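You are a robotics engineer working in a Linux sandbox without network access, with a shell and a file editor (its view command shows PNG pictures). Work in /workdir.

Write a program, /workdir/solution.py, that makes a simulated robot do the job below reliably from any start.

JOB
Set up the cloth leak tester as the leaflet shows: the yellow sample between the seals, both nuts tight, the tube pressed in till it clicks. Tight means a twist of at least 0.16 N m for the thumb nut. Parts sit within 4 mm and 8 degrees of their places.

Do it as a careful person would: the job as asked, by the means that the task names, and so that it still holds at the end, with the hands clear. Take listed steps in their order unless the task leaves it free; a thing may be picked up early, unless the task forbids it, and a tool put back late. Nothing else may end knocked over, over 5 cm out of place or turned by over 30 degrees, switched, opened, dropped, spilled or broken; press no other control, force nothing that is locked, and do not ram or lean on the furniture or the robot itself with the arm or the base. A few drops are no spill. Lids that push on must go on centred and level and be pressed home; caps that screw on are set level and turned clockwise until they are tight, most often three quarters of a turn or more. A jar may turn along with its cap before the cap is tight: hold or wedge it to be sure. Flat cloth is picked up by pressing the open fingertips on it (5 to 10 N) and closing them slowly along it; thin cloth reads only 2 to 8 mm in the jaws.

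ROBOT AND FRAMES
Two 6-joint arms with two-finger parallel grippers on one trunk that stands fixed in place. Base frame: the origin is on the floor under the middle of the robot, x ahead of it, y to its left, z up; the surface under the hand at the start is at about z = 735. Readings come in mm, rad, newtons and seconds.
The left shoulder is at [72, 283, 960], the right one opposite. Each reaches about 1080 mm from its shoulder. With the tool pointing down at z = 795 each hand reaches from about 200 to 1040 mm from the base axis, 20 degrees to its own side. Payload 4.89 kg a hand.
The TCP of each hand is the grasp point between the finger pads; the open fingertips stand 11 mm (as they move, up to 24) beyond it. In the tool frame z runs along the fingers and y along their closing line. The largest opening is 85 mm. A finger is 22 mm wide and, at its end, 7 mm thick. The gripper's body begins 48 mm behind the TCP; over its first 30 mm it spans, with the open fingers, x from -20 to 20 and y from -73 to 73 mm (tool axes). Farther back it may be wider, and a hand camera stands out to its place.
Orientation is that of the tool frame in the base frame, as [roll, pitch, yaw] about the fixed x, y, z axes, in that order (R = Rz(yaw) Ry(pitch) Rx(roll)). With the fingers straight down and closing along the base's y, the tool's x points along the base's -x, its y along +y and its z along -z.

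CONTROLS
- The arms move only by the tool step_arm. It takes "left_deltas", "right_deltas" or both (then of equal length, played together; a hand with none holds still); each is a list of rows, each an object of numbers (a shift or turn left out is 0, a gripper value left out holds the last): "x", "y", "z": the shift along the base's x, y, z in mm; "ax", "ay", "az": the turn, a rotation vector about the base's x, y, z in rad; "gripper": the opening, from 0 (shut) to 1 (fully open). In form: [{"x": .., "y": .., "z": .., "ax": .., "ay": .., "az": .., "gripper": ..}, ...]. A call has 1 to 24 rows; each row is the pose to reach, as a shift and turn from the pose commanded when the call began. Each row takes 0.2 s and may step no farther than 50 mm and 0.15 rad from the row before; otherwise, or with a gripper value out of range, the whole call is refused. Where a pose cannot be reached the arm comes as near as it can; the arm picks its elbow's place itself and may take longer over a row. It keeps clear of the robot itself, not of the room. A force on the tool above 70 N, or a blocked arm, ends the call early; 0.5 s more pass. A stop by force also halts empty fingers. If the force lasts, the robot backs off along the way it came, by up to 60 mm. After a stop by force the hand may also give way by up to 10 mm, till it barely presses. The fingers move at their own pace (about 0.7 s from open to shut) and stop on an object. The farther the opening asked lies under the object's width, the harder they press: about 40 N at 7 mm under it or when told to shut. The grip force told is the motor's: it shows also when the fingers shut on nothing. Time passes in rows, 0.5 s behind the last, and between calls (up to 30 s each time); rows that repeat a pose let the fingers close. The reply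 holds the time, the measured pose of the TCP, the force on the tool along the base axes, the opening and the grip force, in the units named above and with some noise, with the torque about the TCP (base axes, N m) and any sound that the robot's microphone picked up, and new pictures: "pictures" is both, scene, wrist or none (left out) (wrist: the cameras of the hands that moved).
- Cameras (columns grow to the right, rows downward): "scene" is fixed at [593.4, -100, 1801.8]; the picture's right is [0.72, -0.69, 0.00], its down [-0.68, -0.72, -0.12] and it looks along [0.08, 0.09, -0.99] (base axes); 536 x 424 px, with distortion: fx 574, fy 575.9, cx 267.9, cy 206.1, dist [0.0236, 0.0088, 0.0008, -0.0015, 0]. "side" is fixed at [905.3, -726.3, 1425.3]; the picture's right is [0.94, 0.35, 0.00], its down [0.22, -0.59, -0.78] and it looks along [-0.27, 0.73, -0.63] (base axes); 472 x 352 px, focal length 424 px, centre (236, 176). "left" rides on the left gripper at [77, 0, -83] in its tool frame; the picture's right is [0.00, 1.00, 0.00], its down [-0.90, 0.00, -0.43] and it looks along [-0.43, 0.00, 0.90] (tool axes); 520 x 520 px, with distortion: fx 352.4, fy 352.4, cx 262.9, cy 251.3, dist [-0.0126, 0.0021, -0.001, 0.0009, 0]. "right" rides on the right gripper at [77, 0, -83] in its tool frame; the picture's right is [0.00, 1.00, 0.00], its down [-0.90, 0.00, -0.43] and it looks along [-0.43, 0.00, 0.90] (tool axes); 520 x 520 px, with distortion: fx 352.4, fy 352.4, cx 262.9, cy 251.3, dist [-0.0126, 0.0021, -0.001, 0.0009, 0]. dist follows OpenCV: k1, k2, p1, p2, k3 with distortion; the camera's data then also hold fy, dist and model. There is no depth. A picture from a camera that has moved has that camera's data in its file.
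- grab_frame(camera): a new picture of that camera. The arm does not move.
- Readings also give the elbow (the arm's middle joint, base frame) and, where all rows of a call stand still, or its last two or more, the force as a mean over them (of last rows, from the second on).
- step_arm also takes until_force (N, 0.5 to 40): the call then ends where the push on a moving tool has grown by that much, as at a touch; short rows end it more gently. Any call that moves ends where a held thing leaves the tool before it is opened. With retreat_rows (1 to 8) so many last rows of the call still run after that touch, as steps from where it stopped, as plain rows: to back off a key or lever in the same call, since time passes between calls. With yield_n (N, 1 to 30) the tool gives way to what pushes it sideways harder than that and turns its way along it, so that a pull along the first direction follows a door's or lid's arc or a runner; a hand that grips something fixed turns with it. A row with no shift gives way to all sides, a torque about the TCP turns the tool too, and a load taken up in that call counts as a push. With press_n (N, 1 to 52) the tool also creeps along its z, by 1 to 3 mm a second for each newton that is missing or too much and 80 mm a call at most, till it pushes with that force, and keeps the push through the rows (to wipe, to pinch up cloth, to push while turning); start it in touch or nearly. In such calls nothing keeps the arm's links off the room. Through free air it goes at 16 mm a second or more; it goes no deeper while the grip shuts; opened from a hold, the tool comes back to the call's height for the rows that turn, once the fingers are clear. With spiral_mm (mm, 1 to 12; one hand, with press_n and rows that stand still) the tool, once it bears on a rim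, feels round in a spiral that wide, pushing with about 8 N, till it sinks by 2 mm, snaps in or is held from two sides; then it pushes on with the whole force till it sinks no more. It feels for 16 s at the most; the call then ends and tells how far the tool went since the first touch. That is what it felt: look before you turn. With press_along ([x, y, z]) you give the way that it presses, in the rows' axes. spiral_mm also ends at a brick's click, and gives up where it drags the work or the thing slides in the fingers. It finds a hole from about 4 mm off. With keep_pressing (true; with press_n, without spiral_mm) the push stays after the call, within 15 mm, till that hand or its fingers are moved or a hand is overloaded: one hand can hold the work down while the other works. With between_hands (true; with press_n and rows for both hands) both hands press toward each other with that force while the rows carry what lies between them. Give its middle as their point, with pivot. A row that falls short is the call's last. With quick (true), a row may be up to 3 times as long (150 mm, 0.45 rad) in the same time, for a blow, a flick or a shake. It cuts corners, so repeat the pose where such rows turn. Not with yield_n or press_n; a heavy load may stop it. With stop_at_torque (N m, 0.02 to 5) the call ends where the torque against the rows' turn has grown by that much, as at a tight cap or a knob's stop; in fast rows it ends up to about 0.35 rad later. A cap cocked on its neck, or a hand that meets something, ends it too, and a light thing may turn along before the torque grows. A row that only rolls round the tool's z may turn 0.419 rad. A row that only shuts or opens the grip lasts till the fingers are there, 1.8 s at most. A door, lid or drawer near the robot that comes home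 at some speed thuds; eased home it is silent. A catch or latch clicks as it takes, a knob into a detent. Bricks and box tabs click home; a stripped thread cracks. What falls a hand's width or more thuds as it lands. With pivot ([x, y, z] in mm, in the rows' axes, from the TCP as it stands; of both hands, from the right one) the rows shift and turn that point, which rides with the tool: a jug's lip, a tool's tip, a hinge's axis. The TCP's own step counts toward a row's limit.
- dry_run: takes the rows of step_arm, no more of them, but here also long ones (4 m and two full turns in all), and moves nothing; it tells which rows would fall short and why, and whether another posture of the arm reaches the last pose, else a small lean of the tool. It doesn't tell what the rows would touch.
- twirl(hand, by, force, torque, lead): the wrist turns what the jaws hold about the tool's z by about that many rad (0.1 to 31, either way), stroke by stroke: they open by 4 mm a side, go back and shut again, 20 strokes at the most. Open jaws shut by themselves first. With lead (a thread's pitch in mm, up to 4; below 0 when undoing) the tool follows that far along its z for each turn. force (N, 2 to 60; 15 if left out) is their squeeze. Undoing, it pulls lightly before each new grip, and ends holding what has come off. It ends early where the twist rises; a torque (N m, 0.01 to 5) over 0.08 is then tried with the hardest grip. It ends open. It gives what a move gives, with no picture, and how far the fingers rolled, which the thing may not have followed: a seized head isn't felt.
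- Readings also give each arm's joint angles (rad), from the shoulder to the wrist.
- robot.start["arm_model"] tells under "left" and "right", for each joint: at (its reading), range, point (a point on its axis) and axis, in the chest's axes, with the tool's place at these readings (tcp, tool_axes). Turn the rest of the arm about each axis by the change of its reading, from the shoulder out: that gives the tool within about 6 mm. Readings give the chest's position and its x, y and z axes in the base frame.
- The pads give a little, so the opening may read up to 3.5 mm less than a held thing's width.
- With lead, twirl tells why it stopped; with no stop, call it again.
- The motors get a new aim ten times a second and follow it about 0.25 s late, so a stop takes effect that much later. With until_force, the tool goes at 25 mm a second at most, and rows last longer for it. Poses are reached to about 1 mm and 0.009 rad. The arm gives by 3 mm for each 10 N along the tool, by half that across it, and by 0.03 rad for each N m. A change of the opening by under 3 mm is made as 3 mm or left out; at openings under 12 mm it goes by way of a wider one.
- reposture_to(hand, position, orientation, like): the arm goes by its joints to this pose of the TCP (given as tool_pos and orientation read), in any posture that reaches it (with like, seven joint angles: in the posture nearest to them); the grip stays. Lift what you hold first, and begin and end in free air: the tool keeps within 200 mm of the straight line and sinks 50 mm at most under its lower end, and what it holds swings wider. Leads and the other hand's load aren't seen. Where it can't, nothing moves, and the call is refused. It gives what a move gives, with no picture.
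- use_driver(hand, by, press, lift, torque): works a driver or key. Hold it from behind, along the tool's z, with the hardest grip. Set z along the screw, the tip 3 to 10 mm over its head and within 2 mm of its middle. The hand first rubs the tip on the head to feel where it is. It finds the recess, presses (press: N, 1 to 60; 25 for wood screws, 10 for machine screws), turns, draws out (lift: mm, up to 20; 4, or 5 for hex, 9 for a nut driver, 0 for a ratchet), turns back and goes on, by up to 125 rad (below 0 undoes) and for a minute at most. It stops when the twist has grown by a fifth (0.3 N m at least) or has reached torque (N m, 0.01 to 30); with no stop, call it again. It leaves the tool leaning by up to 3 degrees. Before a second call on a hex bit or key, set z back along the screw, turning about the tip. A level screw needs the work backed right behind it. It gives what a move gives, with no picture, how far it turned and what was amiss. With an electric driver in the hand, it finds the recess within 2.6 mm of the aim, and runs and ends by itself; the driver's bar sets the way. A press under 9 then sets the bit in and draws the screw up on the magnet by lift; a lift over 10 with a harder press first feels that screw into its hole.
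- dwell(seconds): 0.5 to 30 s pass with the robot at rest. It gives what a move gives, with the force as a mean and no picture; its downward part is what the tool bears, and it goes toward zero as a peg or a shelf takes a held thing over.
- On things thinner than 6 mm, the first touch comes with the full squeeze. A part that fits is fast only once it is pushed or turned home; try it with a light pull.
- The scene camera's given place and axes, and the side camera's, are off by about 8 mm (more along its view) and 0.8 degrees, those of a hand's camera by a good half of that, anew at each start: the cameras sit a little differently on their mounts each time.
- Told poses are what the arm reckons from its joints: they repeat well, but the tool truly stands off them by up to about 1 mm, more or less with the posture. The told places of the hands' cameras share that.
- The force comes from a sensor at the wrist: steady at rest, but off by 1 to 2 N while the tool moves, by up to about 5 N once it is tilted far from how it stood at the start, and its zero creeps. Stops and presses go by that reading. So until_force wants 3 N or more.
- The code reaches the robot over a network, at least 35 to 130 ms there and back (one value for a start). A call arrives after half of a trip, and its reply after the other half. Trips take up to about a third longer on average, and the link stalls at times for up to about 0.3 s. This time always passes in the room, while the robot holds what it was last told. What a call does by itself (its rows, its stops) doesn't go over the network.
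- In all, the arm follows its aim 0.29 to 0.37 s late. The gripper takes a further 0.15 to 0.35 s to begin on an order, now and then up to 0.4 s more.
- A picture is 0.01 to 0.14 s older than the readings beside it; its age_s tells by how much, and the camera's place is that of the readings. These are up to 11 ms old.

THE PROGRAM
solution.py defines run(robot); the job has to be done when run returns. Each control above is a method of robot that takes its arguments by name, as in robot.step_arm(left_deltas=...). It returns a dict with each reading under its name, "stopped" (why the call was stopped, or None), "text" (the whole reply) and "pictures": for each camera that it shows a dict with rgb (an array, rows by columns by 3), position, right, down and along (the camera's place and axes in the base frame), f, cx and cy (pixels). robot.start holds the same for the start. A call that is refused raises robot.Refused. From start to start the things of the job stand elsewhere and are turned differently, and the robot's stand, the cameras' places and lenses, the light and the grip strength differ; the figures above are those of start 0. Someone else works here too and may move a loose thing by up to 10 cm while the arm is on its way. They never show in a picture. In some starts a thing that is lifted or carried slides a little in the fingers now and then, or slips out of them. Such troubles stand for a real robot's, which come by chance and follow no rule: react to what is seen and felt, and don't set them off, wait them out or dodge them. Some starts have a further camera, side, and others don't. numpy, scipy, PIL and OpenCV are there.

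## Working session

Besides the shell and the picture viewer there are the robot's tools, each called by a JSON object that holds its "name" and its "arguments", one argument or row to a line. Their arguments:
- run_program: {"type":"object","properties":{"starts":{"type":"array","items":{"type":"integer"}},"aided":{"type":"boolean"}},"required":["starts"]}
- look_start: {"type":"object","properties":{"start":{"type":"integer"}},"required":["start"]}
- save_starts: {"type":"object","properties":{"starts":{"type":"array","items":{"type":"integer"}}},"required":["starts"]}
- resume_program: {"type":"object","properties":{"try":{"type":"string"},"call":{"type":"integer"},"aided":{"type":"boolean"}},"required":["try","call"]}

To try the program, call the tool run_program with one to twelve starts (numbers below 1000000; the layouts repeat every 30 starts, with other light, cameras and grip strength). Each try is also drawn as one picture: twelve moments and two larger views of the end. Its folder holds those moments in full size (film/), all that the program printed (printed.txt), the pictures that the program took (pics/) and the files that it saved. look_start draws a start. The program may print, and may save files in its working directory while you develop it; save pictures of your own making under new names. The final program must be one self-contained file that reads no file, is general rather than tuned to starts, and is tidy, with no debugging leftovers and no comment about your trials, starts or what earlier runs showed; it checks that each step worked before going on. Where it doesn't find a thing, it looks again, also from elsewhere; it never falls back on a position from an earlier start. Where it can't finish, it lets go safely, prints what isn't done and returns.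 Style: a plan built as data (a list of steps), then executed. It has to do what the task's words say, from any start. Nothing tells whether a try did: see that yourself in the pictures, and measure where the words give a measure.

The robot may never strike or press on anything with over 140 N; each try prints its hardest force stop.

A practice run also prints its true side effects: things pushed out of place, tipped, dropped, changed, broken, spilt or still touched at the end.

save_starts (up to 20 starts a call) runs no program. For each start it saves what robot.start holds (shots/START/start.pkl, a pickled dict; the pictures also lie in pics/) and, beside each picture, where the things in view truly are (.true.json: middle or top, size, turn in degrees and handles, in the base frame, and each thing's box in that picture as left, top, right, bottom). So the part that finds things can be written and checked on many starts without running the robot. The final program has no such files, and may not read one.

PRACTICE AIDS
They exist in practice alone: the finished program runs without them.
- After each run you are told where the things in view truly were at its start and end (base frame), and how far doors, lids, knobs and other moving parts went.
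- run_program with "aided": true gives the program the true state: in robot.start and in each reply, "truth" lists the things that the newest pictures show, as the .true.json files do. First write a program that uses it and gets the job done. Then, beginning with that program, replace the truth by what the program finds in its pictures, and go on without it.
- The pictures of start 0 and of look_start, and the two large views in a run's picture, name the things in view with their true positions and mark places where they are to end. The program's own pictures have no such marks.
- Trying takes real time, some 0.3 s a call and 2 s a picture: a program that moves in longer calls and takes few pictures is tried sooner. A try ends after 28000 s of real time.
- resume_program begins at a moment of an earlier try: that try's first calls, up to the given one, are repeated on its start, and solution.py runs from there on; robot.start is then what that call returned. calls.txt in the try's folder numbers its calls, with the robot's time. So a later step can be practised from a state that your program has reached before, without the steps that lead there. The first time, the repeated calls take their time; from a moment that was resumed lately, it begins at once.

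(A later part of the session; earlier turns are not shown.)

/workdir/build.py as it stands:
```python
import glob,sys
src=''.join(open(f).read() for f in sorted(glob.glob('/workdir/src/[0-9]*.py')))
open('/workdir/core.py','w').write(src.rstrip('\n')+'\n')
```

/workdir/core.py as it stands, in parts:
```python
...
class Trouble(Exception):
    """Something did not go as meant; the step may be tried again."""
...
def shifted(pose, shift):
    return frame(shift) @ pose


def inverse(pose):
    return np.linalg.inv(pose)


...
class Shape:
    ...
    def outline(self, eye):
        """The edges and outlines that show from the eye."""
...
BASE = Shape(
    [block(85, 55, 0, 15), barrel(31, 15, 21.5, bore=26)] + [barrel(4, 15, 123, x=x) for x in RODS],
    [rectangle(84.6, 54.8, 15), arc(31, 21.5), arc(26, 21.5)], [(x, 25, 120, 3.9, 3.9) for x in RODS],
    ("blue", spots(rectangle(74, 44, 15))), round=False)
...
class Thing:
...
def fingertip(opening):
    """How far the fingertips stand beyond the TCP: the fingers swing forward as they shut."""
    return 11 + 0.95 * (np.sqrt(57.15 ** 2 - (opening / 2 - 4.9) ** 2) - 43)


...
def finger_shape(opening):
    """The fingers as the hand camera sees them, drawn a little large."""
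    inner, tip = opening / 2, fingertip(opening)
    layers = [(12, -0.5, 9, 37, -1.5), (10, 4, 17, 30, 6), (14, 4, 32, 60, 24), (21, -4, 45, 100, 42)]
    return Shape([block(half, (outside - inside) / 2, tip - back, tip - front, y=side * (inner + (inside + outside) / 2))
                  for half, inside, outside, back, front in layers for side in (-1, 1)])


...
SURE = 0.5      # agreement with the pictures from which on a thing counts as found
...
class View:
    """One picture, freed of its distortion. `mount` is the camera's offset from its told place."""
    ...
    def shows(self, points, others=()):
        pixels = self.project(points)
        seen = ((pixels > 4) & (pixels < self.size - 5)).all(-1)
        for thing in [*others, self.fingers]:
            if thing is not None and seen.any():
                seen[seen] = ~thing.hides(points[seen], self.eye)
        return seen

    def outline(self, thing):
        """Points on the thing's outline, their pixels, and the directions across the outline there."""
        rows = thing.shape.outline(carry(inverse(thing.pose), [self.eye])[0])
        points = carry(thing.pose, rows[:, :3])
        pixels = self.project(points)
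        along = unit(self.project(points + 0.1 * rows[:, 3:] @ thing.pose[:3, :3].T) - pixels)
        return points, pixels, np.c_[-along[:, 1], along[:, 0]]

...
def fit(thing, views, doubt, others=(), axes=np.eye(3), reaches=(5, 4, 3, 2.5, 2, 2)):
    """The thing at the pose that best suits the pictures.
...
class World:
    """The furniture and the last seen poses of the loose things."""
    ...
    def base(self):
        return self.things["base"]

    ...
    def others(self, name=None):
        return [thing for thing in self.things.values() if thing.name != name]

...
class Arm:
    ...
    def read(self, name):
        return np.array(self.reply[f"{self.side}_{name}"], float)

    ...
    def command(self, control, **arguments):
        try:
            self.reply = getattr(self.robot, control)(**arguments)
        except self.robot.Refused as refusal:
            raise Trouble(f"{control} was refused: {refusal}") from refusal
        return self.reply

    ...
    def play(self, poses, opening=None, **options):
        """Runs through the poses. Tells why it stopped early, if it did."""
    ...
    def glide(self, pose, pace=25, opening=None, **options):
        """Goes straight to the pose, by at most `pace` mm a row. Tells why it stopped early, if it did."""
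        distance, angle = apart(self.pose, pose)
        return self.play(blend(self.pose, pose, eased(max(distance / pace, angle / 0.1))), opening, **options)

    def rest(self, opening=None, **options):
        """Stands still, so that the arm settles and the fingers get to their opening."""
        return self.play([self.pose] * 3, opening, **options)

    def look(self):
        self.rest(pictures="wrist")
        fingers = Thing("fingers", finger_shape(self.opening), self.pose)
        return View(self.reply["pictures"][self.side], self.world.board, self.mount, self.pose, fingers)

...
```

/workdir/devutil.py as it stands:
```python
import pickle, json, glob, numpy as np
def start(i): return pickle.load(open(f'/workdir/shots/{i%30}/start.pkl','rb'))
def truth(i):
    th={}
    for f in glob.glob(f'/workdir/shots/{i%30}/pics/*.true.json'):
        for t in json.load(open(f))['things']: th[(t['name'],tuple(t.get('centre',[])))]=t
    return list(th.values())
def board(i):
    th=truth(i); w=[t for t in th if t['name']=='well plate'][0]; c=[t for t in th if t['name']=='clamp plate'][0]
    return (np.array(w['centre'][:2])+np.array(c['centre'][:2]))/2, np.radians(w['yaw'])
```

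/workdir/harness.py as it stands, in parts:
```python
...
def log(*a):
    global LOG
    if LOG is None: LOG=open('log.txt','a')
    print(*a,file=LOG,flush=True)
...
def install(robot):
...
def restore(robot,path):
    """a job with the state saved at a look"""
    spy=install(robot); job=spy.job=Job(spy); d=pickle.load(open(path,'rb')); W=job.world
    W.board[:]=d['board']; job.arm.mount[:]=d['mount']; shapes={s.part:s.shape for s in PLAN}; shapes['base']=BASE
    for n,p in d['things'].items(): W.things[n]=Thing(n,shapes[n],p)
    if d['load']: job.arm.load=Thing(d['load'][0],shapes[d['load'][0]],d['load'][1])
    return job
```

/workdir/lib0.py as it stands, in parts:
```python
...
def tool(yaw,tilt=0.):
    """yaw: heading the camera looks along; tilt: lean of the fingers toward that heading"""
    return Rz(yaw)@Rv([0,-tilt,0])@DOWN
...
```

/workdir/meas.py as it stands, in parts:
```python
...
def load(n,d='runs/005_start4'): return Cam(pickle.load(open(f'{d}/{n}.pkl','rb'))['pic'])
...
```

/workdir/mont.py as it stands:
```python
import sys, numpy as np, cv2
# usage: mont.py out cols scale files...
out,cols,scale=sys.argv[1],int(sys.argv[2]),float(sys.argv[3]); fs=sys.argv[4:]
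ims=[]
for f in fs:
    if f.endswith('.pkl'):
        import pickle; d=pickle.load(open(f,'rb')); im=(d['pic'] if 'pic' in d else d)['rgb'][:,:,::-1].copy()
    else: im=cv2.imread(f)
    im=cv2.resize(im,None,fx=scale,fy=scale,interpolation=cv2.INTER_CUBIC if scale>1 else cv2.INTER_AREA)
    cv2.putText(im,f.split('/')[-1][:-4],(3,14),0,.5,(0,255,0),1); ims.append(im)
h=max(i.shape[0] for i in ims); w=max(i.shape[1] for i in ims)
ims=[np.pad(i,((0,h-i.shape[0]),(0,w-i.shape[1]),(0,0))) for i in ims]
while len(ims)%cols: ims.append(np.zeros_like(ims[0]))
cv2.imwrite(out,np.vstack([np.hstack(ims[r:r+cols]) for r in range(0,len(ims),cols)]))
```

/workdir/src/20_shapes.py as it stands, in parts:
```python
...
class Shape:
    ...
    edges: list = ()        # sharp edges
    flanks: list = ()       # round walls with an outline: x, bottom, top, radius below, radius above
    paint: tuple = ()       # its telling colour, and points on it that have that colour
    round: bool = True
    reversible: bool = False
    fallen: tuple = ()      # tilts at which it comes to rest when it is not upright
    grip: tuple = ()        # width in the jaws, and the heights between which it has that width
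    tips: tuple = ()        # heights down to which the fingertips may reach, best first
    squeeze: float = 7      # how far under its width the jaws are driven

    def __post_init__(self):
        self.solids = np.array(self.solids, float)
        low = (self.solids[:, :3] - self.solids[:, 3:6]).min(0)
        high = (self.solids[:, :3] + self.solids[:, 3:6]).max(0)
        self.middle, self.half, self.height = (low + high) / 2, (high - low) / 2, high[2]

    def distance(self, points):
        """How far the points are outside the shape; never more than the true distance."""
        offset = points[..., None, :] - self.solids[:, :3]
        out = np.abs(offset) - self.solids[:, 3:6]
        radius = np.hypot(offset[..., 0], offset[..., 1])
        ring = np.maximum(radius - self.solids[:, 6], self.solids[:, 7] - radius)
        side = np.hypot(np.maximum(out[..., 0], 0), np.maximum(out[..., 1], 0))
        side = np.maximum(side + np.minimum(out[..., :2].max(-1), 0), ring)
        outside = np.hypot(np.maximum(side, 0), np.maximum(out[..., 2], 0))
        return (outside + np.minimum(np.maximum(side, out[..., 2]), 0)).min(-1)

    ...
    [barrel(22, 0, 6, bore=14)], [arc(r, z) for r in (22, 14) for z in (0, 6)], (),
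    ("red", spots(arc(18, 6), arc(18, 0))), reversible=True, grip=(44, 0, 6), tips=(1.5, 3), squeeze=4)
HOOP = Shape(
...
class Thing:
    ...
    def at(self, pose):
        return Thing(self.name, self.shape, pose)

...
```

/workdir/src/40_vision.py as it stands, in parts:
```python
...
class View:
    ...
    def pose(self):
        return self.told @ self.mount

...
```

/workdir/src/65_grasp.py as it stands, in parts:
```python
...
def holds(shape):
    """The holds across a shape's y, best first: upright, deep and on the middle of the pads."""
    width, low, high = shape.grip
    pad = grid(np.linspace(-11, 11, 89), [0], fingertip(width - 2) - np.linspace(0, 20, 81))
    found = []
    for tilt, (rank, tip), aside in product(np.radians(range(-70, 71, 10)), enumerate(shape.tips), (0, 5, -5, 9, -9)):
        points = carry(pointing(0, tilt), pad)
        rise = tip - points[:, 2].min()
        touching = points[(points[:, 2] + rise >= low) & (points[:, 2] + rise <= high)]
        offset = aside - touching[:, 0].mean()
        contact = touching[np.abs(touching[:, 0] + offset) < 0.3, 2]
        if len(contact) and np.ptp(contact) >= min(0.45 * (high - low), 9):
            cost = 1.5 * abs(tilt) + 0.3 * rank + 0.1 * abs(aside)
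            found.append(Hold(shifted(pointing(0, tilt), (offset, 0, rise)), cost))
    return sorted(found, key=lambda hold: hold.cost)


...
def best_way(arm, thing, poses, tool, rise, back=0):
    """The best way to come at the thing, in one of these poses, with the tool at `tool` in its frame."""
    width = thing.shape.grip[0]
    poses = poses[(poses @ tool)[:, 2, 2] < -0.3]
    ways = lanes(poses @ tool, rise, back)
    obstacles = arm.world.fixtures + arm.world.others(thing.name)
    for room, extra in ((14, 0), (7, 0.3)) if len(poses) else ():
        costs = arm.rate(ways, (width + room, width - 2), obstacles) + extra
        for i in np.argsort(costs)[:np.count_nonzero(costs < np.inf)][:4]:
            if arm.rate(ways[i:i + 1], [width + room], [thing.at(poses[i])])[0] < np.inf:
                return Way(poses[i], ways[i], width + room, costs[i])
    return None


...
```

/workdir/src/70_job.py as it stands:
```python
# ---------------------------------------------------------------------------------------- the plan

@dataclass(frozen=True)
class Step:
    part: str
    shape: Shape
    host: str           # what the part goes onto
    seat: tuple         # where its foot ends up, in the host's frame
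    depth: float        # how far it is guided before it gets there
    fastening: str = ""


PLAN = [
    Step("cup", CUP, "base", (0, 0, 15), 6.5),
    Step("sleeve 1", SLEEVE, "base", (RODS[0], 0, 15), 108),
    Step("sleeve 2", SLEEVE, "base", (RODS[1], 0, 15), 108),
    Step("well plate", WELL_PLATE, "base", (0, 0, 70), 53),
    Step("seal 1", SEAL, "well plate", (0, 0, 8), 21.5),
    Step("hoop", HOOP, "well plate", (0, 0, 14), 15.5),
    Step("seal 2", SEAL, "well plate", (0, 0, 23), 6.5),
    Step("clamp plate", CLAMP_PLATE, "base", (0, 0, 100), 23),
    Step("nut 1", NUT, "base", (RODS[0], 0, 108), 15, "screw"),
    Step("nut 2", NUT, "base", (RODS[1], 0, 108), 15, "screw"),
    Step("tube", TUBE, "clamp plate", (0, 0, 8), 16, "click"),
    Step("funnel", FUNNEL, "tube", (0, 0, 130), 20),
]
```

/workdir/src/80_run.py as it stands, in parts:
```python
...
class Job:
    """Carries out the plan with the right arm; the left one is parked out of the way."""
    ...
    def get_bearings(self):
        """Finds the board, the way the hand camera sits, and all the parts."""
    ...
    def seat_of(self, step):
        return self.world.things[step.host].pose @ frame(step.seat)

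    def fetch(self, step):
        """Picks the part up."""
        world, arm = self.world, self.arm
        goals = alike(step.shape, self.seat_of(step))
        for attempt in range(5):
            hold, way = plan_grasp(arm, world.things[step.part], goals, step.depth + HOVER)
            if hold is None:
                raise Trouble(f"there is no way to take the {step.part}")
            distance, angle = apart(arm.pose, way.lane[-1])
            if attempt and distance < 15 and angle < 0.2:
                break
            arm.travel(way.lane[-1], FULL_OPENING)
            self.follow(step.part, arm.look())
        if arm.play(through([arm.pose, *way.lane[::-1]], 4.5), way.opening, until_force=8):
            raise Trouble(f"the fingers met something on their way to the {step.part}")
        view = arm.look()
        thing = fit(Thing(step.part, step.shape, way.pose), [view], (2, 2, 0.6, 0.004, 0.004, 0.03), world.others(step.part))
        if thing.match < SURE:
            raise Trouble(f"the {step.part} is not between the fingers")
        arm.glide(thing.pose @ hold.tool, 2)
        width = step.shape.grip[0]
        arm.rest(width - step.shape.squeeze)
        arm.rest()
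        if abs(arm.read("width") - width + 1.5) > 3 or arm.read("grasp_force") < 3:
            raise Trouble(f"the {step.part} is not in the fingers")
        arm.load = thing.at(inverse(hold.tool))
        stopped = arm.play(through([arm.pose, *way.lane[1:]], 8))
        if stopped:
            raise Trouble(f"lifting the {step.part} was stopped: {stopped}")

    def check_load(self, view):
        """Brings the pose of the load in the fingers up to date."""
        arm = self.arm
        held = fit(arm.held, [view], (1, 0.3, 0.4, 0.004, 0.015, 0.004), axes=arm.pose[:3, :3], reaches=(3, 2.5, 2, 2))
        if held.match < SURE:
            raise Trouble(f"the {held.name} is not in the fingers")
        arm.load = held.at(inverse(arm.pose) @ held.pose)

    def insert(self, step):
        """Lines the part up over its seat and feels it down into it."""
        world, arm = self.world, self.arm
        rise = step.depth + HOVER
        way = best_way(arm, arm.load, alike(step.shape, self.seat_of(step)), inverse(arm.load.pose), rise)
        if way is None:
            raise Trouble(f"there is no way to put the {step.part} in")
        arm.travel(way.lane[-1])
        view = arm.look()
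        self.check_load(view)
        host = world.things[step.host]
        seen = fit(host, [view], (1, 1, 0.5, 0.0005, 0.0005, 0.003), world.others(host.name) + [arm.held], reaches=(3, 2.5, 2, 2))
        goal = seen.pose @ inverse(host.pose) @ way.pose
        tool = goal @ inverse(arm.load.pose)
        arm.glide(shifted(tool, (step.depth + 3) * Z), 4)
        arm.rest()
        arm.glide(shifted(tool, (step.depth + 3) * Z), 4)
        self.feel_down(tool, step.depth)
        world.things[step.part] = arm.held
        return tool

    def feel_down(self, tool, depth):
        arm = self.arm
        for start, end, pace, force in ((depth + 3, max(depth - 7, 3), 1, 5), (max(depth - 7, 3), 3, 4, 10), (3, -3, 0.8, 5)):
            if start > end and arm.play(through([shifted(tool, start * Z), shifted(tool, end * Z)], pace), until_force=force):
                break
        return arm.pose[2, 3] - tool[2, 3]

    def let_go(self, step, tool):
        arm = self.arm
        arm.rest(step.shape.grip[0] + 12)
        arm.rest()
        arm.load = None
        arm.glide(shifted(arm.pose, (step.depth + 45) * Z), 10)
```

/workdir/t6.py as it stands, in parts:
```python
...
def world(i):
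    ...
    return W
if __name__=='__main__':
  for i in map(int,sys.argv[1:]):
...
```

```bash
cd /workdir && cut -c1-200 runs/008_start4/log.txt; python3 - <<'E'
import glob,pickle,cv2,numpy as np
ims=[]
for f in ['runs/007_start4/v106.pkl']+sorted(glob.glob('runs/008_start4/v*.pkl')):
    d=pickle.load(open(f,'rb')); im=d['pic']['rgb'][190:390,150:390,::-1]; im=cv2.resize(im,None,fx=1.4,fy=1.4,interpolation=cv2.INTER_CUBIC); cv2.putText(im,str(d['opening']),(3,14),0,.5,(0,255,0),1); ims.append(im)
ims.append(0*ims[0])
cv2.imwrite('v/a.png',np.vstack([np.hstack(ims[:4]),np.hstack(ims[4:8])]))
E
```

```text
1 t269 3r  g42 d [0. 0. 0.] err [ 0.   0.  -0.1] z 776.6 F [-0.3  0.2  0.3] w 42.8 2.1  
2 t270 3r   d [0. 0. 0.] err [-0.1  0.   0. ] z 776.6 F [-0.4  0.   0.1] w 42.8 0.9  
3 t272 3r {'pictures': 'wrist'}  d [0. 0. 0.] err [0. 0. 0.] z 776.6 F [-0.3  0.3  0.2] w 42.5 0.3  
4 t274 3r  g38 d [0. 0. 0.] err [0.  0.  0.1] z 776.7 F [-0.3  0.   0.9] w 38.0 0.9  
5 t275 3r   d [0. 0. 0.] err [0. 0. 0.] z 776.7 F [-0.1  0.3  0.3] w 38.8 2.3  
6 t276 3r {'pictures': 'wrist'}  d [0. 0. 0.] err [0.1 0.  0. ] z 776.7 F [-0.1  0.1  0.4] w 38.8 1.7  
7 t278 3r  g35 d [0. 0. 0.] err [0.  0.  0.1] z 776.8 F [-0.4  0.2  0.9] w 35.2 2.4  
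8 t279 3r   d [0. 0. 0.] err [0. 0. 0.] z 776.8 F [-0.1  0.5  0.6] w 35.2 2.2  
9 t281 3r {'pictures': 'wrist'}  d [0. 0. 0.] err [0. 0. 0.] z 776.8 F [-0.2  0.1  0.8] w 35.2 1.8  
10 t282 3r  g31 d [0. 0. 0.] err [-0.1  0.1  0.2] z 777.0 F [-0.7  0.6  1.4] w 31.2 3.7  
11 t284 3r   d [0. 0. 0.] err [0. 0. 0.] z 777.0 F [-0.6  0.8  1. ] w 31.2 3.9  
12 t285 3r {'pictures': 'wrist'}  d [0. 0. 0.] err [0. 0. 0.] z 777.0 F [-0.5  0.5  1.2] w 31.2 3.7  
13 t287 3r  g27 d [0. 0. 0.] err [ 0.  -0.2  0.7] z 777.7 F [-1.1 -0.4  1.6] w 28.5 8.0  
14 t288 3r   d [0. 0. 0.] err [0.1 0.  0. ] z 777.7 F [-1.3 -0.4  2. ] w 28.5 7.0  
15 t289 3r {'pictures': 'wrist'}  d [0. 0. 0.] err [0.  0.1 0. ] z 777.7 F [-0.9  0.   2. ] w 28.5 7.3  
16 t291 3r  g58 d [0. 0. 0.] err [-0.1  0.1 -1. ] z 776.7 F [-0.7  0.   0.4] w 58.0 0.1  
17 t293 3r   d [0. 0. 0.] err [-0.1  0.   0. ] z 776.7 F [-0.8  0.   0.5] w 58.0 0.0  
18 t294 3r  g38 d [0. 0. 0.] err [0. 0. 0.] z 776.7 F [-1.3  0.2  0.6] w 38.5 1.2  
19 t296 3r   d [0. 0. 0.] err [0. 0. 0.] z 776.7 F [-1.2  0.5  0.5] w 39.2 1.8  
20 t297 3r   d [0. 0. 0.] err [0.  0.  0.1] z 776.8 F [-1.3  0.3  0.7] w 39.2 1.6  
21 t300 8r   d [ 0.  0. 40.] err [-0.5 -0.2  0.1] z 816.9 F [-0.5  1.  -0.7] w 38.0 0.0  
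22 t301 3r {'pictures': 'wrist'}  d [0. 0. 0.] err [0.  0.  0.1] z 817.0 F [-0.7  1.4 -0.5] w 38.0 0.2  
```

View /workdir/v/a.png

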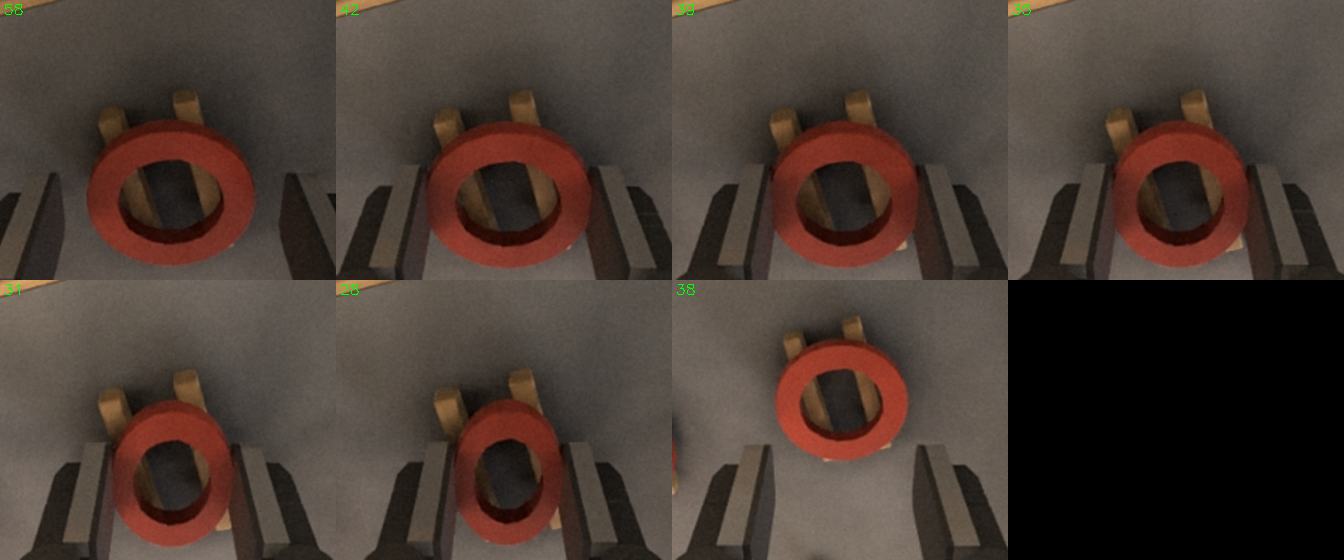

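```bash
cd /workdir && python3 - <<'E'
def sub(f,a,b):
    s=open(f).read(); assert s.count(a)==1,(f,a,s.count(a)); open(f,'w').write(s.replace(a,b))
f='src/20_shapes.py'
sub(f,"    squeeze: float = 7      # how far under its width the jaws are driven\n","    squeeze: float = 7      # how far under its width the jaws are driven\n    squash: float = 0       # how far it gives way to them\n")
sub(f,"grip=(44, 0, 6), tips=(1.5, 3), squeeze=4)","grip=(44, 0, 6), tips=(1,), squeeze=19, squash=16)")
sub(f,"self.middle, self.half, self.height = (low + high) / 2, (high - low) / 2, high[2]\n","self.middle, self.half, self.height = (low + high) / 2, (high - low) / 2, high[2]\n\n    @property\n    def held_width(self):\n        return self.grip[0] - self.squash - 0.5\n")
f='src/65_grasp.py'
sub(f,"    width, low, high = shape.grip\n","    low, high = shape.grip[1:]\n")
sub(f,"fingertip(width - 2)","fingertip(shape.held_width)")
sub(f,"(width + room, width - 2)","(width + room, thing.shape.held_width)")
sub('src/70_job.py','(0, 0, 15), 6.5)','(0, 0, 17), 4.5)')
f='src/80_run.py'
sub(f,'abs(arm.read("width") - width + 1.5) > 3 or arm.read("grasp_force") < 3','abs(arm.read("width") - step.shape.held_width) > 4 or arm.read("grasp_force") < 2')
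sub(f,'''        held = fit(arm.held, [view], (1, 0.3, 0.4, 0.004, 0.015, 0.004), axes=arm.pose[:3, :3], reaches=(3, 2.5, 2, 2))
''','''        squashed = np.diag([1, arm.opening / arm.load.shape.grip[0] if arm.load.shape.squash else 1, 1, 1])
        held = fit(arm.held.at(arm.held.pose @ squashed), [view], (1, 0.3, 0.4, 0.004, 0.015, 0.004), axes=arm.pose[:3, :3], reaches=(3, 2.5, 2, 2))
''')
sub(f,"inverse(arm.pose) @ held.pose)","inverse(arm.pose) @ held.pose @ inverse(squashed))")
s=open(f).read()
a=s.index("        arm.glide(shifted(tool, (step.depth + 3) * Z), 4)\n"); b=s.index("    def let_go")
s=s[:a]+'''        arm.glide(shifted(tool, (step.depth + 3) * Z), 4)
        self.feel_down(tool, step)
        world.things[step.part] = arm.held
        return tool

    def feel_down(self, tool, step):
        """Lowers the load to its seat, and feels round for the way on where it is caught on an edge."""
        arm = self.arm
        for attempt in range(4):
            start, top = arm.pose, arm.pose[2, 3] - tool[2, 3]
            heights = [top]
            while heights[-1] > -3:
                slow = heights[-1] < 7 or heights[-1] > step.depth - 18
                heights.append(heights[-1] - (1.2 if slow else 4))
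            arm.play(shifted(start, np.outer(np.array(heights[1:]) - top, Z)), until_force=6)
            if arm.pose[2, 3] - tool[2, 3] < step.slack:
                return
            arm.rest(press_n=9, spiral_mm=2, press_along=[0, 0, -1])
        raise Trouble(f"the {step.part} does not go down to its seat")

'''+s[b:]
open(f,'w').write(s)
sub('src/70_job.py','''    fastening: str = ""
''','''    fastening: str = ""
    slack: float = 2.5  # how far above its seat it may stop before it is fastened
''')
s=open('src/70_job.py').read().replace('15, "screw")','15, "screw", 14)').replace('16, "click")','16, "click", 12)'); open('src/70_job.py','w').write(s)
E
python3 build.py
cat > solution.py <<'E'
import sys; sys.path.insert(0,'/workdir')
from harness import *
def run(robot):
    spy=install(robot); job=spy.job=Job(spy); W=job.world; A=job.arm
    job.get_bearings()
    log('board',W.board[:3,3],'mount',job.arm.mount[:3,3],' '.join(f'{n}:{t.match:.2f}' for n,t in W.things.items()))
    try:
        for step in PLAN:
            log('=====',step.part)
            job.fetch(step); tool=job.insert(step)
            log('   seat err',job.arm.pose[:3,3]-tool[:3,3])
            job.arm.look()
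            if step.fastening=='screw':
                for k in range(5):
                    r=A.command('twirl',hand='right',by=31,force=15,torque=0.25,lead=1.25)
                    log('   seat err',job.arm.pose[:3,3]-tool[:3,3])
                    if A.pose[2,3]-tool[2,3]<1.5 or 'twist' in r['text']: break
                W.things[step.part]=A.held
            if step.fastening=='click':
                for f in (15,30,45):
                    r=A.rest(press_n=f,press_along=[0,0,-1])
                    log('   seat err',job.arm.pose[:3,3]-tool[:3,3])
                    if 'click' in A.reply['text']: break
                A.glide(shifted(A.pose,A.read('wrist_force')[2]*.3*Z),3)
                W.things[step.part]=A.held
            job.let_go(step,tool)
            v=job.arm.look(); th=W.things[step.part]
            W.things[step.part]=core.fit(th,[v],(1,1,1,.01,.01,.01),W.others(step.part))
            log('   in base',(inverse(W.base.pose)@W.things[step.part].pose)[:3,3])
    except Trouble as e:
        log('TROUBLE',e); print('TROUBLE',e)
E
```

```text
(no output)
```

{"name": "run_program", "arguments": {
  "starts": [4],
  "aided": true
}}

```text
start 4: the program ran to its end; ended at 268 s after 94 calls; force stops 0; side effects: none; picture: runs/009_start4/film.png
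truly, at the start (base frame, mm): drip cup middle [353.0, -45.0, 769.0], turned -151.0 degrees; leg sleeve middle [369.0, -178.0, 773.0], turned 62.0 degrees; leg sleeve middle [344.0, -120.0, 773.0], turned -169.0 degrees; well plate middle [495.0, 130.0, 769.0], turned -90.0 degrees; seal ring middle [600.0, 60.0, 757.0], turned -90.0 degrees; seal ring middle [600.0, 145.0, 757.0], turned -90.0 degrees; cloth sample hoop middle [600.0, 230.0, 758.0], turned -90.0 degrees; clamp plate middle [495.0, -330.0, 766.0], turned -90.0 degrees; funnel middle [623.0, -331.0, 776.0], turned -73.0 degrees; thumb nut middle [385.0, -270.0, 753.0], turned -90.0 degrees; thumb nut middle [385.0, -340.0, 753.0], turned -90.0 degrees; sight tube middle [605.0, -270.0, 821.0], turned -90.0 degrees; tester leaflet middle [776.0, -93.0, 868.0], turned -91.0 degrees; tester base middle [515.0, -100.0, 807.0], turned -90.0 degrees; grey work board middle [495.0, -100.0, 753.0], turned -90.0 degrees
truly, at the end (base frame, mm): drip cup middle [515.0, -100.0, 785.0], turned 179.0 degrees; leg sleeve middle [515.0, -158.0, 789.0], turned 80.0 degrees; leg sleeve middle [516.0, -42.0, 789.0], turned 159.0 degrees; well plate middle [515.0, -101.0, 832.0], turned -90.0 degrees; seal ring middle [600.0, 60.0, 757.0], turned -90.0 degrees; seal ring middle [600.0, 145.0, 757.0], turned -90.0 degrees; cloth sample hoop middle [600.0, 230.0, 758.0], turned -90.0 degrees; clamp plate middle [495.0, -330.0, 766.0], turned -90.0 degrees; funnel middle [623.0, -331.0, 776.0], turned -73.0 degrees; thumb nut middle [385.0, -270.0, 753.0], turned -90.0 degrees; thumb nut middle [385.0, -340.0, 753.0], turned -90.0 degrees; sight tube middle [605.0, -270.0, 821.0], turned -90.0 degrees; tester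 base middle [515.0, -100.0, 807.0], turned -90.0 degrees; grey work board middle [495.0, -100.0, 753.0], turned -90.0 degrees; tester leaflet middle [776.0, -93.0, 868.0], turned -91.0 degrees
TROUBLE there is no way to take the seal 1
```

```bash
cd /workdir; grep -v "err \[[-0. 1]*\] z.*0\.[0-9]  $" runs/009_start4/log.txt | grep -E "=====|spiral|STOP|seat err|in base|insert|check_load|heard" | cut -c1-420; python3 - <<'E'
def sub(f,a,b):
    s=open(f).read(); assert s.count(a)==1,(f,a,s.count(a)); open(f,'w').write(s.replace(a,b))
sub('src/20_shapes.py',"""        ring = np.maximum(radius - self.solids[:, 6], self.solids[:, 7] - radius)
""","""        opening = np.sqrt(np.maximum(np.maximum(self.solids[:, 7], 0) ** 2 - self.solids[:, 4] ** 2, 0))
        ring = np.maximum(radius - self.solids[:, 6], self.solids[:, 7] - radius)
        ring = np.where(opening > 0, np.maximum(ring, opening - np.abs(offset[..., 0])), ring)
""")
E
python3 build.py;  OMP_NUM_THREADS=1 python3 t6.py 4 3 25
```

```text
===== cup
   fit[check_load] cup 0.77 tool d [-0.07  0.04 -0.02] deg [-0.1 -0.   0. ]
   fit[insert] base 0.68 tool d [-0.04 -0.14 -0.43] deg [-0.  0. -0.]
32 t102 9r {'until_force': 6}  d [  0.    0.  -10.8] err [0.1 0.2 2.9] z 807.2 F [-0.6  0.8  1.6] w 50.5 20.7 STOP row 9: force 
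   seat err [ 0.33 -0.06 -0.54]
   in base [ 0.64  1.06 17.51]
===== sleeve 1
   fit[check_load] sleeve 1 0.76 tool d [ 0.2  -0.08 -0.02] deg [ 0.   0.4 -0. ]
   fit[insert] base 0.81 tool d [0.22 0.04 0.1 ] deg [0. 0. 0.]
49 t140 23r {'until_force': 6}  d [  0.    0.  -41.6] err [ 0.2  0.4 24.1] z 918.8 F [-0.3  0.8  0.7] w 17.5 24.6 STOP row 20: force 
50 t151 3r {'press_n': 9, 'spiral_mm': 2, 'press_along': [0, 0, -1]}  d [0. 0. 0.] err [ -0.4   1.2 -80.3] z 838.5 F [-0.8  0.1  0.3] w 17.5 24.2  the right tool went since the first touch: [-0.5, 1.0, -80.3]
51 t154 9r {'until_force': 6}  d [  0.    0.  -16.4] err [-0.2 -0.1  3.9] z 826.0 F [-1.1  0.6  1.4] w 17.5 24.7 STOP row 9: force 
   seat err [-0.45  1.28  0.57]
   in base [-58.02   0.76  15.25]
===== sleeve 2
   fit[check_load] sleeve 2 0.72 tool d [-0.65 -0.14 -0.09] deg [ 0.2  0.1 -0. ]
   fit[insert] base 0.73 tool d [-0.35 -0.38  0.17] deg [ 0. -0.  0.]
68 t194 24r {'until_force': 6}  d [  0.    0.  -42.8] err [ 1.1  0.1 24.3] z 918.7 F [-0.9  0.5 -0.1] w 18.0 24.6 STOP row 19: force 
69 t207 3r {'press_n': 9, 'spiral_mm': 2, 'press_along': [0, 0, -1]}  d [0. 0. 0.] err [ -0.6  -0.2 -79.7] z 839.0 F [-0.4  0.5  1.5] w 18.0 24.5  
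70 t210 10r {'until_force': 6}  d [  0.    0.  -17.6] err [ 0.1 -0.3  4.8] z 826.2 F [-0.8  1.   0.8] w 18.0 23.3 STOP row 10: force 
   seat err [0.13 0.07 0.91]
   in base [58.55  0.17 15.44]
===== well plate
   fit[check_load] well plate 0.53 tool d [-0.14 -0.02  0.27] deg [ 0.1 -0.  -0.1]
   fit[insert] base 0.68 tool d [ 0.56  0.03 -0.03] deg [0. 0. 0.]
87 t250 17r {'until_force': 6}  d [  0.    0.  -20.4] err [0.3 0.4 8.1] z 876.4 F [-1.5  1.9 -2.1] w 56.0 32.4 STOP row 15: force 
88 t258 3r {'press_n': 9, 'spiral_mm': 2, 'press_along': [0, 0, -1]}  d [0. 0. 0.] err [ -0.2  -0.1 -43.1] z 833.3 F [-1.3  0.1 -0.9] w 56.0 32.5 STOP row 3: it sank and bears again, or is held from two sides the right tool went since the first touch: [-0.1, 0.1, -38.3]
89 t259 4r {'until_force': 6}  d [ 0.   0.  -4.8] err [0.1 0.  4.8] z 833.3 F [-0.4 -0.4 -0.9] w 56.0 32.7 STOP row 4: force 
   seat err [0.4  0.68 0.82]
   in base [ 0.27  0.41 70.52]
===== seal 1
4  1s
3  seal 1:T10/0.3+0.1+0.2 hoop:T10/0.3+0.1+0.2 seal 2:T10/0.3+0.1+0.1 clamp plate:T20/0.5+0.2+0.1 tube:T30/0.8+0.3+0.2 funnel:T10/0.3+0.1+0.2 1s
25  sleeve 2:T10/0.8+0.0+0.2 seal 1:T10/0.3+0.4+0.2 hoop:T20/0.5+0.1+0.2 seal 2:T20/0.5+0.2+0.2 clamp plate:T20/0.5+0.2+0.1 tube:T30/0.8+0.4+0.2 funnel:T40/1.5+0.6+0.3 1s
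```

```bash
cd /workdir && ls runs/009_start4/v09*; tail -2 runs/009_start4/calls.txt; cat >> harness.py <<'E'
def resume(robot,run,call):
    import devutil
    if 'arm_model' not in robot.start:
        s=devutil.start(int(run.split('start')[1])); robot.start['arm_model']=s['arm_model']; robot.start.setdefault('chest position',s['chest position'])
    return restore(robot,f'/workdir/runs/{run}/v{call:03d}.pkl')
E
python3 - <<'E'
s=open('/workdir/solution.py').read()
a=s.index("    spy=install"); b=s.index("    try:")
s=s[:a]+"    job=resume(robot,'009_start4',94); W=job.world; A=job.arm\n"+s[b:]
s=s.replace("in PLAN:","in PLAN[4:]:")
open('/workdir/solution.py','w').write(s)
E
```

```text
runs/009_start4/v090.pkl
runs/009_start4/v094.pkl
93 266.8 s step_arm
94 268.1 s step_arm
```

{"name": "resume_program", "arguments": {
  "try": "009_start4",
  "call": 94,
  "aided": true
}}

```text
start 4: the program ran to its end; ended at 350 s after 34 calls; force stops 0; side effects: none; picture: runs/010_start4/film.png
truly, at the start (base frame, mm): drip cup middle [353.0, -45.0, 769.0], turned -151.0 degrees; leg sleeve middle [369.0, -178.0, 773.0], turned 62.0 degrees; leg sleeve middle [344.0, -120.0, 773.0], turned -169.0 degrees; well plate middle [495.0, 130.0, 769.0], turned -90.0 degrees; seal ring middle [600.0, 60.0, 757.0], turned -90.0 degrees; seal ring middle [600.0, 145.0, 757.0], turned -90.0 degrees; cloth sample hoop middle [600.0, 230.0, 758.0], turned -90.0 degrees; clamp plate middle [495.0, -330.0, 766.0], turned -90.0 degrees; funnel middle [623.0, -331.0, 776.0], turned -73.0 degrees; thumb nut middle [385.0, -270.0, 753.0], turned -90.0 degrees; thumb nut middle [385.0, -340.0, 753.0], turned -90.0 degrees; sight tube middle [605.0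, -270.0, 821.0], turned -90.0 degrees; tester leaflet middle [776.0, -93.0, 868.0], turned -91.0 degrees; tester base middle [515.0, -100.0, 807.0], turned -90.0 degrees; grey work board middle [495.0, -100.0, 753.0], turned -90.0 degrees
truly, at the end (base frame, mm): drip cup middle [515.0, -100.0, 785.0], turned 179.0 degrees; leg sleeve middle [515.0, -158.0, 789.0], turned 80.0 degrees; leg sleeve middle [516.0, -42.0, 789.0], turned 159.0 degrees; well plate middle [515.0, -101.0, 832.0], turned -90.0 degrees; seal ring middle [600.0, 60.0, 757.0], turned -90.0 degrees; seal ring middle [515.0, -100.0, 828.0], turned -120.0 degrees; cloth sample hoop middle [515.0, -100.0, 835.0], turned -165.0 degrees; clamp plate middle [495.0, -330.0, 766.0], turned -90.0 degrees; funnel middle [623.0, -331.0, 776.0], turned -73.0 degrees; thumb nut middle [385.0, -270.0, 753.0], turned -90.0 degrees; thumb nut middle [385.0, -340.0, 753.0], turned -90.0 degrees; sight tube middle [605.0, -270.0, 821.0], turned -90.0 degrees; tester base middle [515.0, -100.0, 807.0], turned -90.0 degrees; grey work board middle [495.0, -100.0, 753.0], turned -90.0 degrees; tester leaflet middle [776.0, -93.0, 868.0], turned -91.0 degrees
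TROUBLE there is no way to take the seal 2
```

```bash
cd /workdir; cut -c1-200 runs/010_start4/log.txt | head -24;  grep -E "=====|spiral|STOP|seat err|in base|insert|check_load|heard" runs/010_start4/log.txt | tail -8 | cut -c1-250; python3 mont.py v/a.png 4 0.65 $(ls runs/010_start4/v*.pkl | sed -n '2,5p;7,10p')
```

```text
===== seal 1
1 t271 11r  g85 d [ 84.5 244.5 -61.5] err [-0.3 -0.4  0.1] z 870.0 F [-0.4  1.3  0.8] w 85.2 0.1  
2 t272 3r {'pictures': 'wrist'}  d [0. 0. 0.] err [ 0.1 -0.1  0.1] z 870.1 F [-0.4  1.4  0.7] w 85.2 0.0  
3 t278 23r {'until_force': 8} g58 d [  0.5   0.6 -92.2] err [ 0.4  0.4 -0.6] z 777.3 F [-1.1  0.7  0.1] w 58.5 0.1  
4 t279 3r {'pictures': 'wrist'}  d [0. 0. 0.] err [0.  0.  0.2] z 777.5 F [-1.1  0.9 -0.1] w 58.5 0.1  
   fit[fetch] seal 1 0.86 tool d [-0.22  0.22 -0.14] deg [ 0. -0.  0.]
5 t281 4r   d [-0.7 -0.4  0.6] err [-0.4  0.5  0.4] z 778.5 F [-1.   0.4 -0.1] w 58.5 0.1  
6 t283 3r  g25 d [0. 0. 0.] err [ 0.2 -0.2  0.9] z 779.4 F [-1.3  1.2  3. ] w 27.5 8.9  
7 t285 3r   d [0. 0. 0.] err [0. 0. 0.] z 779.4 F [-1.1  1.3  2.9] w 27.5 8.8  
8 t288 13r   d [ 0.5 -0.4 90.5] err [-0.4 -0.3 -1.1] z 868.8 F [-0.3  1.   0.7] w 27.5 9.0  
9 t292 16r   d [ -84.3 -244.4   11.6] err [ 0.8 -0.2 -0.2] z 880.2 F [-1.6  1.7  0.9] w 27.5 9.2  
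10 t293 3r {'pictures': 'wrist'}  d [0. 0. 0.] err [0.  0.  0.1] z 880.3 F [-1.6  1.4  0.8] w 27.5 9.1  
   fit[check_load] seal 1 0.52 tool d [0.58 0.01 0.24] deg [ 0.   0.2 -0. ]
   fit[insert] well plate 0.74 tool d [ 0.02 -0.03  0.58] deg [0. 0. 0.]
11 t295 5r   d [-0.8  0.6 -7.2] err [-0.  -0.2  0.1] z 873.2 F [-0.8  0.9  0.5] w 27.5 8.8  
12 t300 24r {'until_force': 6}  d [  0.    0.  -28.8] err [0.3 0.1 5.8] z 850.2 F [-0.8  1.1  0.7] w 27.2 9.8 STOP row 23: force 
   seat err [ 0.27 -0.15  1.64]
13 t302 3r {'pictures': 'wrist'}  d [0. 0. 0.] err [ 0.  -0.1  0. ] z 850.2 F [-0.6  1.1 -0.1] w 27.2 9.7  
14 t304 3r  g56 d [0. 0. 0.] err [-1.  -0.3  0.3] z 850.5 F [-1.   0.7 -0.3] w 56.5 0.1  
15 t305 3r   d [0. 0. 0.] err [0. 0. 0.] z 850.5 F [-1.   0.5 -0.2] w 56.5 0.0  
16 t308 10r   d [ 0.   0.  66.5] err [ 0.4  0.5 -0.1] z 916.9 F [-0.7 -0.3  0. ] w 56.5 0.0  
17 t309 3r {'pictures': 'wrist'}  d [0. 0. 0.] err [0.1 0.  0.1] z 917.0 F [-0.7 -0.2 -0.1] w 56.5 0.0  
   fit[run] seal 1 0.81 tool d [0.52 0.73 0.78] deg [ 0.1  0.2 -0. ]
   in base [ 0.43 -0.18 79.12]
   in base [ 0.43 -0.18 79.12]
===== hoop
   fit[check_load] hoop 0.84 tool d [ 0.02 -0.04 -0.17] deg [-0.1 -0.1 -0. ]
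   fit[insert] well plate 0.75 tool d [-0.    0.04  0.31] deg [0.  0.  0.1]
29 t341 18r {'until_force': 6}  d [  0.    0.  -21.6] err [0.5 0.  4.4] z 854.3 F [-1.1  0.9  1.5] w 44.5 19.7 STOP row 18: force 
   seat err [ 0.01 -0.17  1.13]
   in base [ 0.08  0.47 85.55]
===== seal 2
```

View /workdir/v/a.png

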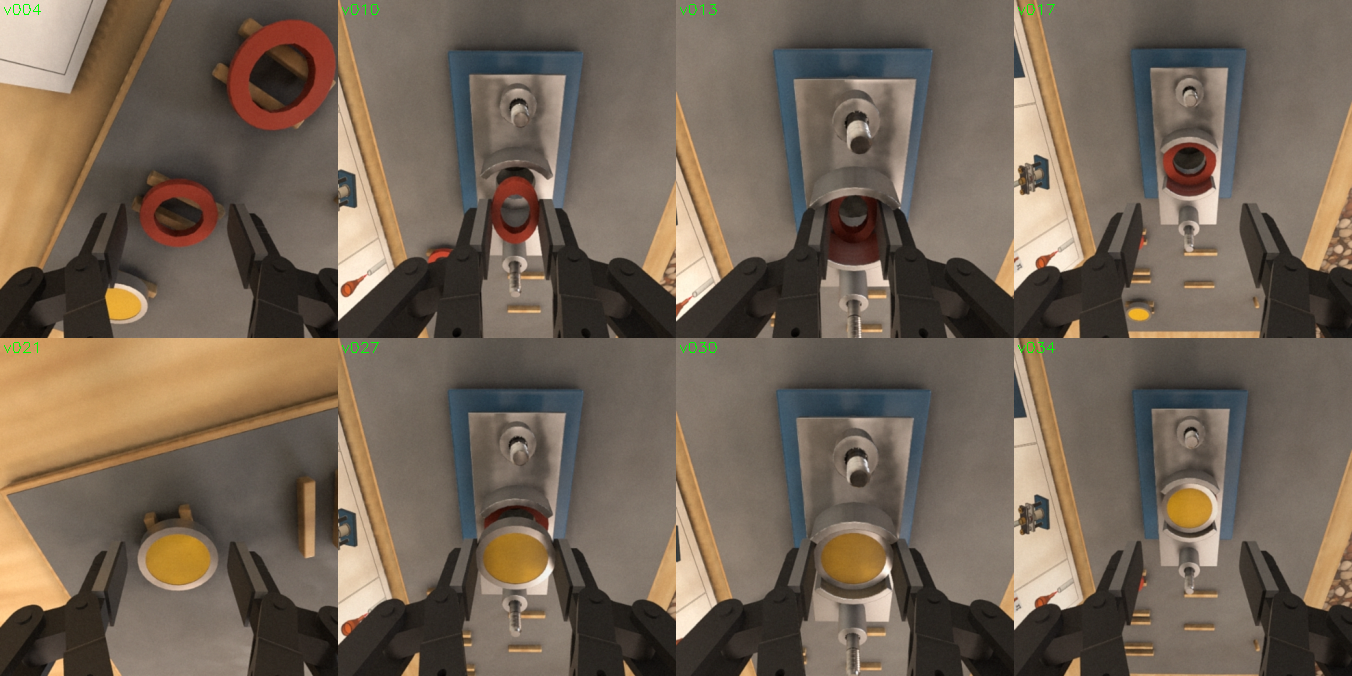

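```bash
cd /workdir && cat > ov.py <<'E'
"""overlay of the known things on saved looks: ov.py scale cols files (crop with env CROP=x0,y0,x1,y1)"""
import sys,os,pickle
from core import *
SH={s.part:s.shape for s in PLAN}; SH['base']=BASE
def load(f):
    d=pickle.load(open(f,'rb'))
    v=View(d['pic'],d['board'],d['mount'],d['pose'],Thing('f',finger_shape(d['opening']),d['pose']))
    W=World(); W.board=d['board']; W.things={n:Thing(n,SH[n],p) for n,p in d['things'].items()}
    held=d['load'] and Thing(d['load'][0],SH[d['load'][0]],d['pose']@d['load'][1])
    return d,v,W,held
def overlay(v,things,k=1.5,label=''):
    im=cv2.resize(np.clip(v.image[:,:,::-1],0,255).astype(np.uint8),None,fx=k,fy=k,interpolation=cv2.INTER_CUBIC)
    for t in things:
        P,q,_=v.outline(t)
        for p in q[v.shows(P,[o for o in things if o is not t])]: cv2.circle(im,tuple(np.round((p+.5)*k-.5).astype(int)),0,(0,255,0),-1)
    if os.environ.get('CROP'):
        x0,y0,x1,y1=(int(int(a)*k) for a in os.environ['CROP'].split(',')); im=im[y0:y1,x0:x1].copy()
    cv2.putText(im,label,(3,14),0,.5,(0,255,255),1)
    return im
def sheet(ims,cols,out='v/a.png'):
    while len(ims)%cols: ims.append(0*ims[0])
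    cv2.imwrite(out,np.vstack([np.hstack(ims[r:r+cols]) for r in range(0,len(ims),cols)]))
if __name__=='__main__':
    ims=[]
    for f in sys.argv[3:]:
        d,v,W,held=load(f)
        if held: W.things[held.name]=held
        ims.append(overlay(v,list(W.things.values()),float(sys.argv[1]),f[-8:-4]))
    sheet(ims,int(sys.argv[2]))
E
CROP=190,230,340,390 python3 - <<'E'
from ov import *
d,v,W,held=load('runs/010_start4/v010.pkl'); ims=[]
for s,sx in ((28/44,1),(26.5/44,1),(25/44,1),(26.5/44,1.04)):
    t=fit(held.at(held.pose@np.diag([sx,s,1,1])),[v],(1,.3,.4,.004,.015,.004),axes=d['pose'][:3,:3],reaches=(3,2.5,2,2))
    print(s,t.match,((t.middle-held.middle)@d['pose'][:3,:3]).round(2)); ims.append(overlay(v,[t],2.5))
sheet(ims,4)
E
```

```text
0.6363636363636364 0.5246100602837136 [0.58 0.01 0.24]
0.6022727272727273 0.7505830147860116 [ 1.16 -0.01  0.04]
0.5681818181818182 0.2879491363003915 [ 0.35 -0.06  0.04]
0.6022727272727273 0.5628290455646953 [0.58 0.03 0.1 ]
```

View /workdir/v/a.png

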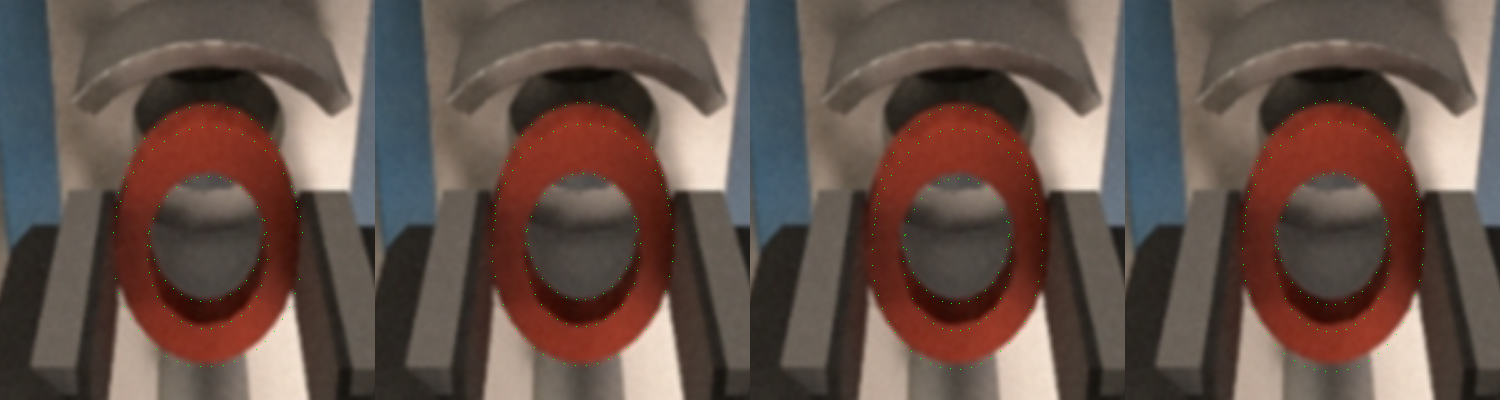

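```bash
cd /workdir && tail -1 runs/010_start4/calls.txt; python3 - <<'E'
def sub(f,a,b):
    s=open(f).read(); assert s.count(a)==1,(f,a,s.count(a)); open(f,'w').write(s.replace(a,b))
f='src/80_run.py'
s=open(f).read()
a=s.index("        squashed = np.diag"); b=s.index("    def insert")
s=s[:a]+'''        shape, best = arm.load.shape, None
        for share in (arm.read("width") - np.arange(-0.4, 2.1, 0.8)) / shape.grip[0] if shape.squash else [1]:
            squashed = np.diag([1, share, 1, 1])
            held = fit(arm.held.at(arm.held.pose @ squashed), [view], (1, 0.3, 0.4, 0.004, 0.015, 0.004), axes=arm.pose[:3, :3], reaches=(3, 2.5, 2, 2))
            held.pose = inverse(arm.pose) @ held.pose @ inverse(squashed)
            best = held if best is None or held.match > best.match else best
        if best.match < SURE:
            raise Trouble(f"the {held.name} is not in the fingers")
        arm.load = best

'''+s[b:]
open(f,'w').write(s)
s=open('src/70_job.py').read().replace('(0, 0, 70), 53)','(0, 0, 70.5), 52.5)').replace('(0, 0, 8), 21.5)','(0, 0, 8.5), 21)').replace('(0, 0, 14), 15.5)','(0, 0, 14.7), 15)').replace('(0, 0, 23), 6.5)','(0, 0, 23.7), 6)').replace('(0, 0, 100), 23)','(0, 0, 100.5), 22.5)')
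open('src/70_job.py','w').write(s)
s=open('solution.py').read()
s=s.replace("'009_start4',94); W=job.world; A=job.arm","'010_start4',34); W=job.world; A=job.arm\n    for s in PLAN[:6]: W.things[s.part].pose=job.seat_of(s)").replace("PLAN[4:]","PLAN[6:]")
s=s.replace("    except Trouble","            if step.part in('seal 2',): W.things[step.part].pose=job.seat_of(step)\n    except Trouble")
open('solution.py','w').write(s)
E
python3 build.py
```

```text
128 349.7 s step_arm
```

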